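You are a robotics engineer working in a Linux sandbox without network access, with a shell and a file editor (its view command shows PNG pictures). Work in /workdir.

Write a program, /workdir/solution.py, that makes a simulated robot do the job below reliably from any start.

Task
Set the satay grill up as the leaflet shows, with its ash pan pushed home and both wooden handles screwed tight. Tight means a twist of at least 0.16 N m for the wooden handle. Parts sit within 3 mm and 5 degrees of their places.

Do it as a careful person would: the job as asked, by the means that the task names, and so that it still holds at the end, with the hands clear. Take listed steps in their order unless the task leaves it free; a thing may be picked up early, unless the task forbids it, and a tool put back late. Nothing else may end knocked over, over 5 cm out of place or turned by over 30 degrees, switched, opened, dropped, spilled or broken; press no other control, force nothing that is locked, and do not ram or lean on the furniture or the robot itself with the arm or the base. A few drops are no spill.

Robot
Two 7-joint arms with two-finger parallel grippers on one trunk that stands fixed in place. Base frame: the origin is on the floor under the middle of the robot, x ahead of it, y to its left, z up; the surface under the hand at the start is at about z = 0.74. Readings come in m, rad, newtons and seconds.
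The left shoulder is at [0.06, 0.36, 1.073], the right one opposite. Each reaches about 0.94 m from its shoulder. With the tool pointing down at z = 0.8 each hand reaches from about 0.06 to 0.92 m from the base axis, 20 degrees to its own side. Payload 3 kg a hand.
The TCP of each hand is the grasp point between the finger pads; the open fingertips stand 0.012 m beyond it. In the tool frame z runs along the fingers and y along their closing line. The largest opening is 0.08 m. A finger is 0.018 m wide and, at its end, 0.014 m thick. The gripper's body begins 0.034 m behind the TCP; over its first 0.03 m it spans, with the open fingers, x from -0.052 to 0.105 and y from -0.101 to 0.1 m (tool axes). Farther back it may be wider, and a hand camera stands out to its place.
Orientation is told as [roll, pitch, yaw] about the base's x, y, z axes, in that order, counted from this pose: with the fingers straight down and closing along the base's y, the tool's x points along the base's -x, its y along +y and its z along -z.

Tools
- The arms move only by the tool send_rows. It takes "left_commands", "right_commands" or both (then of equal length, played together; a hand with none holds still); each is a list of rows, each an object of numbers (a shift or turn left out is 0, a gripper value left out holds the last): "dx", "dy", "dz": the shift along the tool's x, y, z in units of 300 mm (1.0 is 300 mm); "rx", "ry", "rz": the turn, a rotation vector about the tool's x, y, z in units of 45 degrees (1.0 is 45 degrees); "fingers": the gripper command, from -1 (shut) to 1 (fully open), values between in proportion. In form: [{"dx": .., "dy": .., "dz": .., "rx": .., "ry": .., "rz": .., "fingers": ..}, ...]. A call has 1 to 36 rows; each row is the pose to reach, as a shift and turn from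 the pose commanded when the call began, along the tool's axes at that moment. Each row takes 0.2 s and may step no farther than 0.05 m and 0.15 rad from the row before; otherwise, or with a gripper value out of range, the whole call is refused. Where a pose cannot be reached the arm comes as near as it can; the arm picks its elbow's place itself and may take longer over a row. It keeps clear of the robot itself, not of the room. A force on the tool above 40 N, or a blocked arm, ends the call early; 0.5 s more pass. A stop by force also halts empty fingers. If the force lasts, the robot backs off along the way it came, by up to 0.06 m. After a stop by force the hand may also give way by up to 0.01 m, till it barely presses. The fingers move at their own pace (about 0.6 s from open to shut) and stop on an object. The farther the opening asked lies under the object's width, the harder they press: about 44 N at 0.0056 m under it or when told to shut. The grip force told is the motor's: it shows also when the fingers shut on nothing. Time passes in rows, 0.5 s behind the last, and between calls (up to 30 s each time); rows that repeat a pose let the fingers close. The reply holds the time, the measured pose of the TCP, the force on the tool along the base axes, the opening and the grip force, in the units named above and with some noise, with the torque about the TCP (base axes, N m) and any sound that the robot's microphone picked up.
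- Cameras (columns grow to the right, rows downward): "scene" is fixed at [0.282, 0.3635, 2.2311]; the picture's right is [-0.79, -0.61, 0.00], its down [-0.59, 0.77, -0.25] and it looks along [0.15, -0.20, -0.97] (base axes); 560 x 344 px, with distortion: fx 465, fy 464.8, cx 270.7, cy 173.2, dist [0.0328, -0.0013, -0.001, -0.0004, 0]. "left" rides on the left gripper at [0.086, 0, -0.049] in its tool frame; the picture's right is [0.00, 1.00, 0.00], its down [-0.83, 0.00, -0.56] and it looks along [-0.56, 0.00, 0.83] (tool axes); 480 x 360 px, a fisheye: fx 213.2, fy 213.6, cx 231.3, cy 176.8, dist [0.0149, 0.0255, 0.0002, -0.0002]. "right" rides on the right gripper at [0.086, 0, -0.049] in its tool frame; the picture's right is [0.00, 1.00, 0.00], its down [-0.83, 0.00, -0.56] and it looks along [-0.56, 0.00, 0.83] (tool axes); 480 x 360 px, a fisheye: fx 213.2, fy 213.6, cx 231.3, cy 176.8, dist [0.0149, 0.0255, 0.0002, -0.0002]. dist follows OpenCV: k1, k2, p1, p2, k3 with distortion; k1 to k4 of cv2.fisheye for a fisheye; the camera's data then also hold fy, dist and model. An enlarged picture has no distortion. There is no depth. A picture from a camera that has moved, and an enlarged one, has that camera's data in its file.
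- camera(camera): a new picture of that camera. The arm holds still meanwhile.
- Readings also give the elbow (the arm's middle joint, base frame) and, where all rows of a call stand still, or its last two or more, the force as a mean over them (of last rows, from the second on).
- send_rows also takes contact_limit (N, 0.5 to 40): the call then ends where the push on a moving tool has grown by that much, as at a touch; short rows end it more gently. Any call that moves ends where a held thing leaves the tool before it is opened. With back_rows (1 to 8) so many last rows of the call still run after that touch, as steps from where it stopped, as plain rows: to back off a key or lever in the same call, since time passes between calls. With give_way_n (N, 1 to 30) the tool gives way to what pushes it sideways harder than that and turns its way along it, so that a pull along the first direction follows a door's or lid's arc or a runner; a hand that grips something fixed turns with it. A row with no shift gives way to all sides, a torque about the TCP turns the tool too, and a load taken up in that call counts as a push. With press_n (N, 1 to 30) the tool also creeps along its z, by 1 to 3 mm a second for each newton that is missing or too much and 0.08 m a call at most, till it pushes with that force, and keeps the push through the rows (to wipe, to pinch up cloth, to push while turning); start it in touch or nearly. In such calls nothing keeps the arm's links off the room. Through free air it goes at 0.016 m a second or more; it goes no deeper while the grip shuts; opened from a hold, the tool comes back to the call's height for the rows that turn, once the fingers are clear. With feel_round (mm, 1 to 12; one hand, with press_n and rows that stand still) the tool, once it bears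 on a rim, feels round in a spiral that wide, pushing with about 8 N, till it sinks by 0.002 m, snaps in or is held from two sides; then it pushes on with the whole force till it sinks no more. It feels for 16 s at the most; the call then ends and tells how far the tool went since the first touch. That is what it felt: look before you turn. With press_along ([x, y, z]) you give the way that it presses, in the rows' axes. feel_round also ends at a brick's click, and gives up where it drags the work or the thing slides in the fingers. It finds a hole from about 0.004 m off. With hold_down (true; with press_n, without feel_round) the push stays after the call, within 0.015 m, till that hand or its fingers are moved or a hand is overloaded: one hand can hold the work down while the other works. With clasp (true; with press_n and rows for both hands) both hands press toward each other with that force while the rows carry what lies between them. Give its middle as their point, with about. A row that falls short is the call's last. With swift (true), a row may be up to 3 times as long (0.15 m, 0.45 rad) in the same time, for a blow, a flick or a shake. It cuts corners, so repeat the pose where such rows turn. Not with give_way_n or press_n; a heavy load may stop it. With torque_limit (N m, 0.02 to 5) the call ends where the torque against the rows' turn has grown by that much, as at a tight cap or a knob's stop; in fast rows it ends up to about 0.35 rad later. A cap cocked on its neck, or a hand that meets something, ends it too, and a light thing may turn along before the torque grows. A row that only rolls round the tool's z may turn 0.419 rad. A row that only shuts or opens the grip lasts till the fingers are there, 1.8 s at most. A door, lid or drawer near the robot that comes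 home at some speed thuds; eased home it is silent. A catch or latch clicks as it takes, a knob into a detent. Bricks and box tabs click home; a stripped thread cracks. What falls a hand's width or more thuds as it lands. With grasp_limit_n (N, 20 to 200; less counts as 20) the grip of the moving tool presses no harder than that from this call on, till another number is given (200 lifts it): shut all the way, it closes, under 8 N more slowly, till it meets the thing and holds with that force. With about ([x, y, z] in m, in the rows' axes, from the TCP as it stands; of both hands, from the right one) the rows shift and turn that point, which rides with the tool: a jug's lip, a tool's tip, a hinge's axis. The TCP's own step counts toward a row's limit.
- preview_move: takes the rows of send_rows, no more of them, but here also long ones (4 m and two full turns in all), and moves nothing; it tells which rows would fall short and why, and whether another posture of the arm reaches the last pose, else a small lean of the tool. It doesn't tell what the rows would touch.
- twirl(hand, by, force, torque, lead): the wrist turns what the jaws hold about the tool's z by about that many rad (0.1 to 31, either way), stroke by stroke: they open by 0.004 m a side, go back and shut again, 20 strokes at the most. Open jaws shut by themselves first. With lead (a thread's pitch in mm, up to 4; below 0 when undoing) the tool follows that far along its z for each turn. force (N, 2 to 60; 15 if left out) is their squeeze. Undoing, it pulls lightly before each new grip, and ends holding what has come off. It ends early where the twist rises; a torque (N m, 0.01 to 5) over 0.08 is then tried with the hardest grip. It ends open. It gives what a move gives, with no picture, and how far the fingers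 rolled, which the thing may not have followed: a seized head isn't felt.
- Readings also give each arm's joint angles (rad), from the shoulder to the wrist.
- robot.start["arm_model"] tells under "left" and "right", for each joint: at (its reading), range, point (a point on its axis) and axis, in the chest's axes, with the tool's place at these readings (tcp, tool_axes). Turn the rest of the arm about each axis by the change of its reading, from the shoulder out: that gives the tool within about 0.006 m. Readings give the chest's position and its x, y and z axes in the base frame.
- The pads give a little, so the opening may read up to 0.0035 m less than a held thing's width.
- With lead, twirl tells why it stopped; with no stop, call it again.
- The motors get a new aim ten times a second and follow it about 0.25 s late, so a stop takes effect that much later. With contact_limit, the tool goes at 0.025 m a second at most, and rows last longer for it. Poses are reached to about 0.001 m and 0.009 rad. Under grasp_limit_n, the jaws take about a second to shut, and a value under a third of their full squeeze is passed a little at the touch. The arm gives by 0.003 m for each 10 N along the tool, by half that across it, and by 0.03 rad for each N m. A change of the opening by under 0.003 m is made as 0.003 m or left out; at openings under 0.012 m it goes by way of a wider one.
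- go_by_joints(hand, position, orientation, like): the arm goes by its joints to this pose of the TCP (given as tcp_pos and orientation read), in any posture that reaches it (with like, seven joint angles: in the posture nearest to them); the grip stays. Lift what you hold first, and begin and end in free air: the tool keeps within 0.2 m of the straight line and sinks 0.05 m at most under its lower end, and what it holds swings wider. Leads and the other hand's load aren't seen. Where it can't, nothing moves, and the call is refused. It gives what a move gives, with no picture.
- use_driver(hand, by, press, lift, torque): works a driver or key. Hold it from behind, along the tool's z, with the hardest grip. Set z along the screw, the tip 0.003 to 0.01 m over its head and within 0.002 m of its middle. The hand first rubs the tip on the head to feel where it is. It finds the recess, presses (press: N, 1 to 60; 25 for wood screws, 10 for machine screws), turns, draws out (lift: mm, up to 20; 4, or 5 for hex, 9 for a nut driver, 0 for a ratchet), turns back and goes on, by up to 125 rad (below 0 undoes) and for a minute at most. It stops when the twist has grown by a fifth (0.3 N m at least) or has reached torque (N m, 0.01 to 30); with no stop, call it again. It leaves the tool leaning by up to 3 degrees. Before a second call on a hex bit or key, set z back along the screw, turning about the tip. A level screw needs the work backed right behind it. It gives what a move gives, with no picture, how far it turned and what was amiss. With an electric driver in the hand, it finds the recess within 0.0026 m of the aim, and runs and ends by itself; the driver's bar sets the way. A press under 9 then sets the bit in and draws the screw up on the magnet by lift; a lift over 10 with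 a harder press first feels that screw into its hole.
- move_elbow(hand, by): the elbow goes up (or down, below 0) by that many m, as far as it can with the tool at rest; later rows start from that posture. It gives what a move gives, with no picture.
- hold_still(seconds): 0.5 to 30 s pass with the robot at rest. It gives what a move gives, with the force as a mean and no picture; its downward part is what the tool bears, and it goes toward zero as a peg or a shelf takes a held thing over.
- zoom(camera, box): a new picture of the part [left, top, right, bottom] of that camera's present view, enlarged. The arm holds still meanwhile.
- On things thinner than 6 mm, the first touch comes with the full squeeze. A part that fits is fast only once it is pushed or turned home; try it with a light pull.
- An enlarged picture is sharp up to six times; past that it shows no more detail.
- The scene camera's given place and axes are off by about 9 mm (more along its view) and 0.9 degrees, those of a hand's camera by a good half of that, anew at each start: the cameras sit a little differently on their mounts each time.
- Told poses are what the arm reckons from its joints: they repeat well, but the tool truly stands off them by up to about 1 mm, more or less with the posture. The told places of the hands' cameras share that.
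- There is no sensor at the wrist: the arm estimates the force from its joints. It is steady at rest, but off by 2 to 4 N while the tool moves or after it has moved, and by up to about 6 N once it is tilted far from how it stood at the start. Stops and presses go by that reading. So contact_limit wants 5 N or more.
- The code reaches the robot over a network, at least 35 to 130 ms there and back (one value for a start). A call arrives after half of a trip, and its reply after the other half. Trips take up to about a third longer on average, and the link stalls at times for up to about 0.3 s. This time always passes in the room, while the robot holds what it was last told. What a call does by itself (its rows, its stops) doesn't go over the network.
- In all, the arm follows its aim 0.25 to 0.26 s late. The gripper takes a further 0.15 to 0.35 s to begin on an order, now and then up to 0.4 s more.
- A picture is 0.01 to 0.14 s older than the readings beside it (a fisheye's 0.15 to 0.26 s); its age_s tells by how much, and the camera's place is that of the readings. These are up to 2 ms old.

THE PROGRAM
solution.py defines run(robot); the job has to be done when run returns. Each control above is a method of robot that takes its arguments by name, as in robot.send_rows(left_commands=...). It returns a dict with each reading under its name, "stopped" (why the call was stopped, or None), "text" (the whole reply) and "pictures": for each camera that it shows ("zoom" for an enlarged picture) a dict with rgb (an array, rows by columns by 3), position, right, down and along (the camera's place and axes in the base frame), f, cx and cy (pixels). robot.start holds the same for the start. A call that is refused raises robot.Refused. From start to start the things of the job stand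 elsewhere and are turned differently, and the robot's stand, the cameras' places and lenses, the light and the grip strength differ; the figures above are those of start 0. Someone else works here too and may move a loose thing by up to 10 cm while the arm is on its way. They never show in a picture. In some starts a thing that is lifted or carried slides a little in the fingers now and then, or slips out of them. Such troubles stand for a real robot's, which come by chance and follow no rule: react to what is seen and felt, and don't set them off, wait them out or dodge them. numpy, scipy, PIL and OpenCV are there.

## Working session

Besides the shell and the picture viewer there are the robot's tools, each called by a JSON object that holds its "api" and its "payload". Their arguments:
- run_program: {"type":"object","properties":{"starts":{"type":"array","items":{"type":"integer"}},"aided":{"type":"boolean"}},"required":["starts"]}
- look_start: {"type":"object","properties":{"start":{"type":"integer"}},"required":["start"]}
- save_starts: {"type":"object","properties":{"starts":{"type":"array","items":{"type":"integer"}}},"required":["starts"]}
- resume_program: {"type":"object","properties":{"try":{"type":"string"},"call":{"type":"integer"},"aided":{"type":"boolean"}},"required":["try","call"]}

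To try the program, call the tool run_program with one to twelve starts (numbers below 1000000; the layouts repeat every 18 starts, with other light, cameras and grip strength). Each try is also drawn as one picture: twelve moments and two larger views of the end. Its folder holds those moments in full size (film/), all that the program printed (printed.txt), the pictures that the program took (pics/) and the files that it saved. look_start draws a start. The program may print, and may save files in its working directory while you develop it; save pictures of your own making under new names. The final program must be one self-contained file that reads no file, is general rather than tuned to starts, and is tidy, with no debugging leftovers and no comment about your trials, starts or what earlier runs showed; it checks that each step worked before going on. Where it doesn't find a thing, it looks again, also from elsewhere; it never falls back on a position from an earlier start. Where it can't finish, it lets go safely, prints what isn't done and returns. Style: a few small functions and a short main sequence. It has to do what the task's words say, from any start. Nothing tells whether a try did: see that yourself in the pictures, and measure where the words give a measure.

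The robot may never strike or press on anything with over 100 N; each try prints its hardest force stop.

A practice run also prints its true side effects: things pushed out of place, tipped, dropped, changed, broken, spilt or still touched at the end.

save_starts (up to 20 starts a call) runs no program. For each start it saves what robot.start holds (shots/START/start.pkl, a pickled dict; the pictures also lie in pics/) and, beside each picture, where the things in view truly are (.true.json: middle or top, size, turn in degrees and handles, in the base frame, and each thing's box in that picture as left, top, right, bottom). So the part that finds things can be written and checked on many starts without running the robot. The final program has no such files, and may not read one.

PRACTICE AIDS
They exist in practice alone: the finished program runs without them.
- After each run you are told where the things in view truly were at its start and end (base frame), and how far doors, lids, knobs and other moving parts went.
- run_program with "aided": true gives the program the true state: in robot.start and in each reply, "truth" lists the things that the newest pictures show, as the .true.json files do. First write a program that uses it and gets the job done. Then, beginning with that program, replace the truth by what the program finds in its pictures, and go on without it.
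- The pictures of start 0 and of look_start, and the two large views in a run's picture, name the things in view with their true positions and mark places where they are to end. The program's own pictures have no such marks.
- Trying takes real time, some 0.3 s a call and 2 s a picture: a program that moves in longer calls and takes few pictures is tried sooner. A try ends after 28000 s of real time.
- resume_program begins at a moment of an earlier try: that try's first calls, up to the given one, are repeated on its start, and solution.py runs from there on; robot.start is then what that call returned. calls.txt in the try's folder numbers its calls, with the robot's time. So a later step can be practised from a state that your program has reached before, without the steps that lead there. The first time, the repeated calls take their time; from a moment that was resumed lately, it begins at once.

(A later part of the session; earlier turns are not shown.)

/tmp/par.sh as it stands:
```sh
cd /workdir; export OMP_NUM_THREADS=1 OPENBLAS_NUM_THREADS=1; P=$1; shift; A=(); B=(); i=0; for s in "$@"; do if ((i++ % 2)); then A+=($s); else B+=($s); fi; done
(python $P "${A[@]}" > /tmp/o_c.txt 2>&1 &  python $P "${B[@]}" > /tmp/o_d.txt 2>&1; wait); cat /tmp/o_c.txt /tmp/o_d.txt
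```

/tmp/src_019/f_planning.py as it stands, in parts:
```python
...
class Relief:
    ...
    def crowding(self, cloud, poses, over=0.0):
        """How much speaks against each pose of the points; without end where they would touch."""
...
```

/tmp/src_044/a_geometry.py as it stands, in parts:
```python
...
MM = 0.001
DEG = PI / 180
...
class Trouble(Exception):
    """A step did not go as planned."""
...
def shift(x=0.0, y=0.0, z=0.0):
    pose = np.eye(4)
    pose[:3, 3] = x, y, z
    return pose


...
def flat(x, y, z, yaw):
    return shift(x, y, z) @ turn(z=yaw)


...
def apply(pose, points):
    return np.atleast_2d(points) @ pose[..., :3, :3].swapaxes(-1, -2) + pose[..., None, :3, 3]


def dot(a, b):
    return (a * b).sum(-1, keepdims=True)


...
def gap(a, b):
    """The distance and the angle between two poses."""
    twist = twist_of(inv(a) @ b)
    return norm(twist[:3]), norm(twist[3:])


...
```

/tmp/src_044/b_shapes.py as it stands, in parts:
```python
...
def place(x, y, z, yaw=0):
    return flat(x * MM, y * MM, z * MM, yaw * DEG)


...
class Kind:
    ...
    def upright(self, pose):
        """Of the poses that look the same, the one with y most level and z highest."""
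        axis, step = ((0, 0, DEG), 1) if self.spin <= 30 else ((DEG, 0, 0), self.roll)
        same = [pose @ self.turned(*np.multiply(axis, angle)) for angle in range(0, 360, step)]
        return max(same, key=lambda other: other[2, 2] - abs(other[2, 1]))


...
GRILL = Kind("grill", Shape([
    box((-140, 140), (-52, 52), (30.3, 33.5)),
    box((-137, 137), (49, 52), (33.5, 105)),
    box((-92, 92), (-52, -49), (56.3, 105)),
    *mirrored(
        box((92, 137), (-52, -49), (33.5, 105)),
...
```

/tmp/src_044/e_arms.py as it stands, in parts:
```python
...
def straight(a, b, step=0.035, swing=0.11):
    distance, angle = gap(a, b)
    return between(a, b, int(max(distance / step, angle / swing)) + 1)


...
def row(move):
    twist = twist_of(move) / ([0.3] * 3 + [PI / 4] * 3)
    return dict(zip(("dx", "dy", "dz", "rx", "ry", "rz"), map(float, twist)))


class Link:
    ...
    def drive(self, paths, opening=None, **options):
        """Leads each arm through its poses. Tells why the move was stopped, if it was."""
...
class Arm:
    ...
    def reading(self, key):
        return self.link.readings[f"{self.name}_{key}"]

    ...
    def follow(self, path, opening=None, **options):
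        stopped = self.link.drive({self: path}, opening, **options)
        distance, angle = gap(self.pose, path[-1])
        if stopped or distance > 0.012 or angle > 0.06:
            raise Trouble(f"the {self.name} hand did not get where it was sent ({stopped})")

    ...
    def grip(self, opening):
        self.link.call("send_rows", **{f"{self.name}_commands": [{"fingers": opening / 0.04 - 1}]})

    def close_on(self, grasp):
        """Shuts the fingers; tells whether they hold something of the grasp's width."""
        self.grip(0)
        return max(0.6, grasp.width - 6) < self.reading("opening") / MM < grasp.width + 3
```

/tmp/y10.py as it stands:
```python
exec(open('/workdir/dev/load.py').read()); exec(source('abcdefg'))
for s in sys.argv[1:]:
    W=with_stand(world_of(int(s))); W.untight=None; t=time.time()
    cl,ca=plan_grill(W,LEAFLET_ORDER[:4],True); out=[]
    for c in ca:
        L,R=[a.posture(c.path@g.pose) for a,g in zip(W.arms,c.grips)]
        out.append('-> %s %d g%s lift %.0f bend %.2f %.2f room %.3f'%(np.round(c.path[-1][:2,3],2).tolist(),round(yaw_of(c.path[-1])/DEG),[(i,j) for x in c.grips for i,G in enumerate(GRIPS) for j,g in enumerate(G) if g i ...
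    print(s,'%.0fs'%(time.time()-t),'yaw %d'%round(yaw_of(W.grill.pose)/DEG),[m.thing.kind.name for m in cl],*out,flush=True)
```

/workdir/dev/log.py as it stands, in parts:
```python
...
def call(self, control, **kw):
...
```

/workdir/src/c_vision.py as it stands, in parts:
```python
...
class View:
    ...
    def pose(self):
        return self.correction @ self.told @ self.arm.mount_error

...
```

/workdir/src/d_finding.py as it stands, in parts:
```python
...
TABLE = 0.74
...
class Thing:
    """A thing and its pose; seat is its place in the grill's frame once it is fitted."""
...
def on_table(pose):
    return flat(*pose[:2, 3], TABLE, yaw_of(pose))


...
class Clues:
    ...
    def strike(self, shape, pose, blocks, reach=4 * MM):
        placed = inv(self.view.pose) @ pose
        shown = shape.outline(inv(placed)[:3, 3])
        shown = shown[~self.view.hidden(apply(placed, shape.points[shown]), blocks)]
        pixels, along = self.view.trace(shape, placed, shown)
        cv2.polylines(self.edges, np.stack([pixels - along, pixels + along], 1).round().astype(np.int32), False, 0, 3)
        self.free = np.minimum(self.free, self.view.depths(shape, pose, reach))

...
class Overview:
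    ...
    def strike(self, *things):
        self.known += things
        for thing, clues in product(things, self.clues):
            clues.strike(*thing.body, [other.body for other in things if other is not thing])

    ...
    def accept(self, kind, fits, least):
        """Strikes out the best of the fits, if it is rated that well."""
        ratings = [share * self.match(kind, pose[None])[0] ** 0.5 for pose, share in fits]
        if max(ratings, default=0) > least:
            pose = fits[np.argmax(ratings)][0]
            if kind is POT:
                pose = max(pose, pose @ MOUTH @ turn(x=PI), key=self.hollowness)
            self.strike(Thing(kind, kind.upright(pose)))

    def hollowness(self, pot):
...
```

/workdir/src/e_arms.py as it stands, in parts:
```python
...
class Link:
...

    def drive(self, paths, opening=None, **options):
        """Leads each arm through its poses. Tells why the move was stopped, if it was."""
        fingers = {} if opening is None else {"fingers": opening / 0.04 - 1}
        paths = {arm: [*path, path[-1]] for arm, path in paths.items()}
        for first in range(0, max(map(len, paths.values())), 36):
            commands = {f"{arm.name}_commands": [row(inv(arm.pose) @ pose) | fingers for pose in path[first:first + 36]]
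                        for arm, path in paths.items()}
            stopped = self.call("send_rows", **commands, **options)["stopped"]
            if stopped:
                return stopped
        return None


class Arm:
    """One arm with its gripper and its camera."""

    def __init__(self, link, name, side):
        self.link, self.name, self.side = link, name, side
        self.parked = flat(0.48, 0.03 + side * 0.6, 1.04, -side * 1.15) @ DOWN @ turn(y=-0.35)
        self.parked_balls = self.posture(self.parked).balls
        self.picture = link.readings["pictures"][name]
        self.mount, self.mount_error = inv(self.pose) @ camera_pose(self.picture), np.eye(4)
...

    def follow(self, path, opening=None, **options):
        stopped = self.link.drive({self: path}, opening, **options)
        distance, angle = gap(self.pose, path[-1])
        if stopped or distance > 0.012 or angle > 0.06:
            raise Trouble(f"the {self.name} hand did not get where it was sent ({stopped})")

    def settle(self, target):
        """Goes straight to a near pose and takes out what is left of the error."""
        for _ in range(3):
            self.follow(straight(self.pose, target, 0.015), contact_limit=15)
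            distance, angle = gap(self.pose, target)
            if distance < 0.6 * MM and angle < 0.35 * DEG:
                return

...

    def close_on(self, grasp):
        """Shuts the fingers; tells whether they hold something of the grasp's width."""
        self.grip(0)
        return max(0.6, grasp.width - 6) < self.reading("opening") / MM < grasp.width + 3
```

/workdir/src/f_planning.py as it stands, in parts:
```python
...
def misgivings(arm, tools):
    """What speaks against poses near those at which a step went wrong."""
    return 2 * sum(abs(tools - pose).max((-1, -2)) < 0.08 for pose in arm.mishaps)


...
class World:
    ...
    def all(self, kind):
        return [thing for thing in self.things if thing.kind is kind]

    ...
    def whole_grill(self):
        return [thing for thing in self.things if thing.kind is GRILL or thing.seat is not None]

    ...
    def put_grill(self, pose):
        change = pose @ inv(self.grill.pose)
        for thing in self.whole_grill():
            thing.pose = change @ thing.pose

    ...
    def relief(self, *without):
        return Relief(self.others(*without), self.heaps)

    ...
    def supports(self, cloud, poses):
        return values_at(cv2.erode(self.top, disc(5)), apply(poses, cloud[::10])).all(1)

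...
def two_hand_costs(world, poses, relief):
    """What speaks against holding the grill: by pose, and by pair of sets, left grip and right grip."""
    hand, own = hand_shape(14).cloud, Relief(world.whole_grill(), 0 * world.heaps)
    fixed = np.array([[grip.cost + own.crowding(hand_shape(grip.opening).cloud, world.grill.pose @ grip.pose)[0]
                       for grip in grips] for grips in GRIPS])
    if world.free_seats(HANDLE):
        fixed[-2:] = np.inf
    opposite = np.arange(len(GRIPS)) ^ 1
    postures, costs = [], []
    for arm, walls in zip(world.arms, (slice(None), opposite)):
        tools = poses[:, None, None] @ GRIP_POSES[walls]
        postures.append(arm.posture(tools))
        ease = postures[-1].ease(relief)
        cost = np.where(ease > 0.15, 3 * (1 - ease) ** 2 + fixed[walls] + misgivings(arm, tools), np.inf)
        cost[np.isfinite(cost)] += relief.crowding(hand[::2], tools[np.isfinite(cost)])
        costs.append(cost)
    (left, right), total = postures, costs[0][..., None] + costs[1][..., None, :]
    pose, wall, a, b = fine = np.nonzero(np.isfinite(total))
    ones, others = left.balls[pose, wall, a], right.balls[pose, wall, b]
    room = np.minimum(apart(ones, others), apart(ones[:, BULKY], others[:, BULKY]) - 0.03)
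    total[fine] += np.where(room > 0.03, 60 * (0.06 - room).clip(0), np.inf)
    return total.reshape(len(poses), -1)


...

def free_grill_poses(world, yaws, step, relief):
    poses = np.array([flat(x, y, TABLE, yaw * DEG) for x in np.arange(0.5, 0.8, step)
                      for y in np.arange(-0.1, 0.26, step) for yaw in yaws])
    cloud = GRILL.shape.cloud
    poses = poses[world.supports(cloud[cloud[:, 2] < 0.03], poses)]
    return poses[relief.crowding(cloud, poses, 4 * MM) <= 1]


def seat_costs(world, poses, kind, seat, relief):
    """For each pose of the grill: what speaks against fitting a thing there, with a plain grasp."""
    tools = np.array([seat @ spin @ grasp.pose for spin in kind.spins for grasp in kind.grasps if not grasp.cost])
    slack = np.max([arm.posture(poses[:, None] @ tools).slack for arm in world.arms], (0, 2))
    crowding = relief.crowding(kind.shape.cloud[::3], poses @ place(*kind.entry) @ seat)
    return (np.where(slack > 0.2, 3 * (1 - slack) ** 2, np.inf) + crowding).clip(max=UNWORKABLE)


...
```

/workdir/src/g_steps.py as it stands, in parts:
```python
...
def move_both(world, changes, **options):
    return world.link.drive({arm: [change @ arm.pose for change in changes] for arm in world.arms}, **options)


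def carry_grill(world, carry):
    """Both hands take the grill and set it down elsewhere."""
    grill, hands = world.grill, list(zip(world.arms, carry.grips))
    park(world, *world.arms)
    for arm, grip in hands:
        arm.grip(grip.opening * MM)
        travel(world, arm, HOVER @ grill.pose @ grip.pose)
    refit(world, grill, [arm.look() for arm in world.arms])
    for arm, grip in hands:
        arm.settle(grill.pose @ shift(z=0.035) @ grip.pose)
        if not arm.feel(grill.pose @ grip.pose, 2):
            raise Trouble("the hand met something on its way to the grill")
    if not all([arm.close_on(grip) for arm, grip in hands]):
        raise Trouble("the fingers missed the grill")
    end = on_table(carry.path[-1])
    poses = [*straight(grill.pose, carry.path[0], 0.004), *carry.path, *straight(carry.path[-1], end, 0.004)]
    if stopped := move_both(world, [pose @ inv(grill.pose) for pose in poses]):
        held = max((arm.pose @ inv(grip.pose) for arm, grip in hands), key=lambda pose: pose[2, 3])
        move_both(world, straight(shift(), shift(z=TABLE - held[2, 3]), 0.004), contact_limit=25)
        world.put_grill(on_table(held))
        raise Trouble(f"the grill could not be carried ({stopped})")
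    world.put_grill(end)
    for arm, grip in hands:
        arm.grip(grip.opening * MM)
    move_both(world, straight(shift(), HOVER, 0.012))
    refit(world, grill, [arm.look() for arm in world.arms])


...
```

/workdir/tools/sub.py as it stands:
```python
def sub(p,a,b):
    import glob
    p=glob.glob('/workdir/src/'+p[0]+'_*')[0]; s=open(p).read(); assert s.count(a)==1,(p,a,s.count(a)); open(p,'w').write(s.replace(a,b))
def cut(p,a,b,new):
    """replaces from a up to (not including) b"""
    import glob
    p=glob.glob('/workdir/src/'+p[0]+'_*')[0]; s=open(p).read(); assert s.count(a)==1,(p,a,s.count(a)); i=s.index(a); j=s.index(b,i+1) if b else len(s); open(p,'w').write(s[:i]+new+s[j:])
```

View /tmp/a.png

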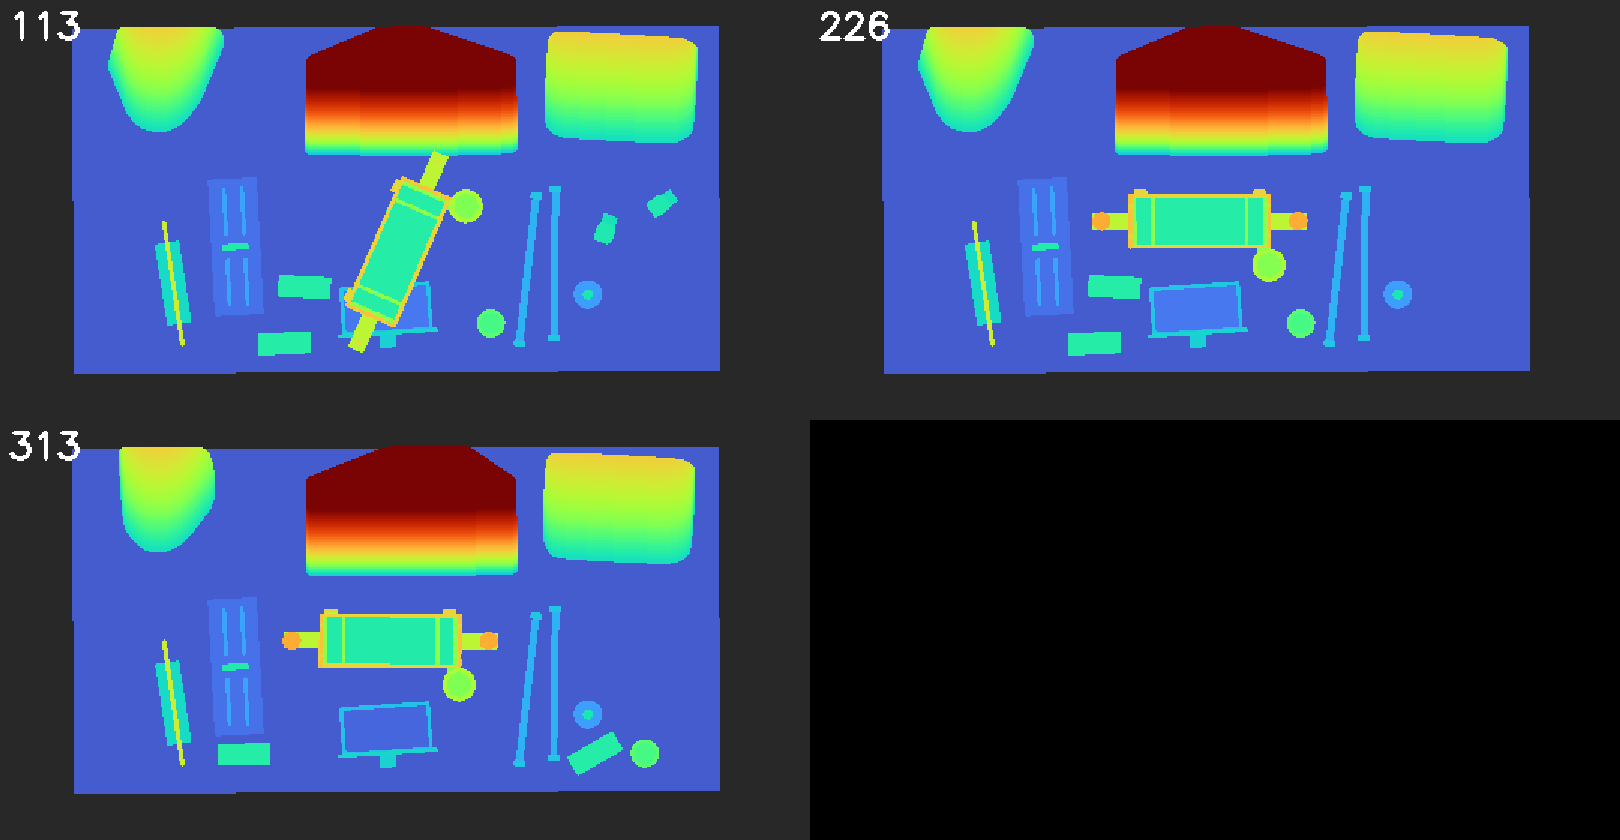

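```bash
cd /workdir; grep -n "follow(\|drive(" src/*.py | grep -v "def " | cut -c1-170; python - <<'E'
exec(open('/workdir/tools/sub.py').read())
cut('e','    def drive(self, paths','class Arm:','''    def drive(self, paths, **options):
        """Leads each arm through its poses. Tells why the move ended early, if it did."""
        paths = {arm: [*path, path[-1]] for arm, path in paths.items()}
        for first in range(0, max(map(len, paths.values())), 36):
            parts = {arm: path[first:first + 36] for arm, path in paths.items()}
            commands = {f"{arm.name}_commands": [row(inv(arm.pose) @ pose) for pose in part] for arm, part in parts.items()}
            if stopped := self.call("send_rows", **commands, **options)["stopped"]:
                return stopped
            if np.greater([gap(arm.pose, part[-1]) for arm, part in parts.items()], (0.012, 0.06)).any():
                return "it fell short"
        return None


''')
cut('e','    def follow(self, path','    def settle','''    def follow(self, path, **options):
        if stopped := self.link.drive({self: path}, **options):
            raise Trouble(f"the {self.name} hand did not get where it was sent ({stopped})")

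''')
cut('e','    def close_on(self, grasp):',None,'''    def close_on(self, grasp):
        """Shuts the fingers, again if a jolt has halted them; tells whether they squeeze something of the grasp's width."""
        for _ in range(3):
            self.grip(0)
            if self.reading("grip_force") > 8:
                return max(0.6, grasp.width - 6) < self.reading("opening") / MM < grasp.width + 3
        return False
''')
sub('d','''            self.strike(Thing(kind, kind.upright(pose)))
''','''            sunk = max(0, TABLE - apply(pose, kind.shape.cloud)[:, 2].min())
            self.strike(Thing(kind, shift(z=sunk) @ kind.upright(pose)))
''')
cut('f','def free_grill_poses(world','def seat_costs','''def standing_room(world, poses, relief):
    """Whether the table is free for the grill at each pose."""
    cloud = GRILL.shape.cloud
    free = world.supports(cloud[cloud[:, 2] < 0.03], poses)
    free[free] = relief.crowding(cloud, poses[free], 4 * MM) <= 1
    return free


def free_grill_poses(world, yaws, step, relief):
    poses = np.array([flat(x, y, TABLE, yaw * DEG) for x in np.arange(0.5, 0.8, step)
                      for y in np.arange(-0.1, 0.26, step) for yaw in yaws])
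    return poses[standing_room(world, poses, relief)]


''')
sub('g','''def carry_grill(world, carry):
''','''def break_off(world, carry):
    """Lowers the grill after a carry was cut short. If both hands still have it, they first go back to a free place."""
    def held():
        return max((arm.pose @ inv(grip.pose) for arm, grip in zip(world.arms, carry.grips)), key=lambda pose: pose[2, 3])

    if all(arm.reading("opening") > 1 * MM for arm in world.arms):
        for arm in world.arms:
            arm.mishaps.append(arm.pose)
        back = carry.path[np.argmin([np.dot(gap(held(), pose), (4, 1)) for pose in carry.path])::-1]
        free = standing_room(world, np.array([on_table(pose) for pose in back]), world.relief(*world.whole_grill()))
        way = [*straight(held(), back[0], 0.012, 0.05), *back[:np.append(free, True).argmax() + 1]]
        move_both(world, [pose @ inv(held()) for pose in way])
    move_both(world, straight(shift(), shift(z=TABLE - held()[2, 3]), 0.004), contact_limit=25)
    world.put_grill(on_table(held()))


def carry_grill(world, carry):
''')
cut('g','''        held = max((arm.pose @ inv(grip.pose) for arm, grip in hands)''','''        raise Trouble(f"the grill could not be carried''','''        break_off(world, carry)
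''')
E
sed -n '/^def carry_grill/,/^def let_go/p' src/g_steps.py; grep -h "grip_force\|grip force" -r runs/0[34]*/log.txt | head -3
cp src/f_planning.py /tmp/f_keep.py
python - <<'E'
exec(open('/workdir/tools/sub.py').read())
sub('f',"+ fixed[walls] + misgivings(arm, tools), np.inf)","+ fixed[walls] + misgivings(arm, tools) + 4 * (postures[-1].joints[..., 5] < 0.2), np.inf)")
E
bash /tmp/par.sh /tmp/y10.py 5 7 8 10 11 2 | sort -n; cp /tmp/f_keep.py src/f_planning.py
```

```text
src/e_arms.py:164:        stopped = self.link.drive({self: path}, opening, **options)
src/e_arms.py:172:            self.follow(straight(self.pose, target, 0.015), contact_limit=15)
src/e_arms.py:181:            touched = self.link.drive({self: straight(self.pose, target, 0.004)}, contact_limit=10)
src/g_steps.py:19:            arm.follow(sum(ways, []))
src/g_steps.py:194:    arm.follow(straight(arm.pose, way_out(world, thing) @ arm.pose, 0.007))
src/g_steps.py:205:    arm.follow(straight(arm.pose, HOVER @ arm.pose, 0.012))
src/g_steps.py:229:    arm.follow(tools, press_n=9)
src/g_steps.py:273:        arm.follow(straight(arm.pose, outside, 0.004))
src/g_steps.py:350:    return world.link.drive({arm: [change @ arm.pose for change in changes] for arm in world.arms}, **options)
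src/g_steps.py:397:            arm.follow(straight(arm.pose, raised(arm.pose, TABLE + 0.19), 0.012))
def carry_grill(world, carry):
    """Both hands take the grill and set it down elsewhere."""
    grill, hands = world.grill, list(zip(world.arms, carry.grips))
    park(world, *world.arms)
    for arm, grip in hands:
        arm.grip(grip.opening * MM)
        travel(world, arm, HOVER @ grill.pose @ grip.pose)
    refit(world, grill, [arm.look() for arm in world.arms])
    for arm, grip in hands:
        arm.settle(grill.pose @ shift(z=0.035) @ grip.pose)
        if not arm.feel(grill.pose @ grip.pose, 2):
            raise Trouble("the hand met something on its way to the grill")
    if not all([arm.close_on(grip) for arm, grip in hands]):
        raise Trouble("the fingers missed the grill")
    end = on_table(carry.path[-1])
    poses = [*straight(grill.pose, carry.path[0], 0.004), *carry.path, *straight(carry.path[-1], end, 0.004)]
    if stopped := move_both(world, [pose @ inv(grill.pose) for pose in poses]):
        break_off(world, carry)
        raise Trouble(f"the grill could not be carried ({stopped})")
    world.put_grill(end)
    for arm, grip in hands:
        arm.grip(grip.opening * MM)
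    move_both(world, straight(shift(), HOVER, 0.012))
    refit(world, grill, [arm.look() for arm in world.arms])


def let_go(world):
2 38s yaw -96 ['skewer bar'] -> [0.76, 0.14] -90 g[(1, 3), (0, 5)] lift 15 bend 0.84 0.35 room 0.045
5 13s yaw -97 ['ash pan'] -> [0.74, 0.1] -90 g[(1, 1), (0, 0)] lift 15 bend 0.03 0.98 room 0.045
7 15s yaw 89 [] -> [0.59, 0.14] 0 g[(4, 3), (5, 1)] lift 35 bend 0.72 0.02 room 0.038 -> [0.73, 0.12] -90 g[(7, 0), (6, 3)] lift 60 bend 0.58 0.99 room 0.042
8 15s yaw 87 [] -> [0.59, -0.1] 0 g[(4, 3), (5, 1)] lift 60 bend 0.74 -0.11 room 0.060 -> [0.74, 0.17] -100 g[(7, 0), (6, 4)] lift 35 bend 0.67 0.52 room 0.035
10 11s yaw 84 ['ash pan', 'charcoal log'] -> [0.77, -0.04] 90 g[(0, 2), (1, 0)] lift 15 bend 0.21 0.93 room 0.045 -> [0.68, 0.05] 0 g[(8, 3), (9, 1)] lift 35 bend 0.94 -0.03 room 0.059 -> [0.71, 0.04] -100 g[(3, 1), (2, 3)] lift 35 bend -0.08 0.82 room 0.060
11 15s yaw 86 [] -> [0.65, 0.11] -180 g[(2, 4), (3, 0)] lift 35 bend -0.15 1.02 room 0.060 -> [0.73, 0.11] -90 g[(9, 0), (8, 4)] lift 35 bend 0.74 0.02 room 0.053
```

```bash
cd /workdir && cat mk.sh && ls src dev tools && wc -l src/*.py && cmp solution.py dev/final_044.py && echo same
```

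```text
#!/bin/bash
# mk.sh ["{start: (try, call[, 1])}"] : development build;  mk.sh final : clean build
cd /workdir
cat src/[a-h]_*.py > solution.py
if [ "$1" = final ]; then exit; fi
if [ -n "$1" ]; then echo "import os; RESUME = $1[int(os.getcwd().split('start')[-1])]" >> solution.py; else echo "RESUME = None" >> solution.py; fi
cat dev/log.py >> solution.py
[ -f dev/extra.py ] && cat dev/extra.py >> solution.py
python -m py_compile solution.py
dev:
abort2.py
bars_test.py
body_survey.py
cal.pkl
cal2.pkl
cal3.pkl
dims.py
dims2.py
dims3.py
dims4.py
droptest.py
final_032.py
final_044.py
flat_test.py
he.npy
he2.npy
lay.py
laydown.py
load.py
log.py
m1.py
m2.py
refine.py
show0.py
shuffle.py
t_col.py
t_ik.py
tri.py
world0.pkl
world1.pkl
world10.pkl
world1079.pkl
world11.pkl
world1111.pkl
world12.pkl
world13.pkl
world14.pkl
world15.pkl
world16.pkl
world17.pkl
world2.pkl
world3.pkl
world4.pkl
world5.pkl
world6.pkl
world7.pkl
world8.pkl
world9.pkl

src:
a_geometry.py
b_shapes.py
c_vision.py
d_finding.py
e_arms.py
f_planning.py
g_steps.py
h_main.py

tools:
acc.py
bars.py
ends.py
par.sh
reh.sh
sub.py
t9.py
u7.py
v6.py
  174 src/a_geometry.py
  161 src/b_shapes.py
  163 src/c_vision.py
  326 src/d_finding.py
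  204 src/e_arms.py
  457 src/f_planning.py
  455 src/g_steps.py
   25 src/h_main.py
 1965 total
same
```

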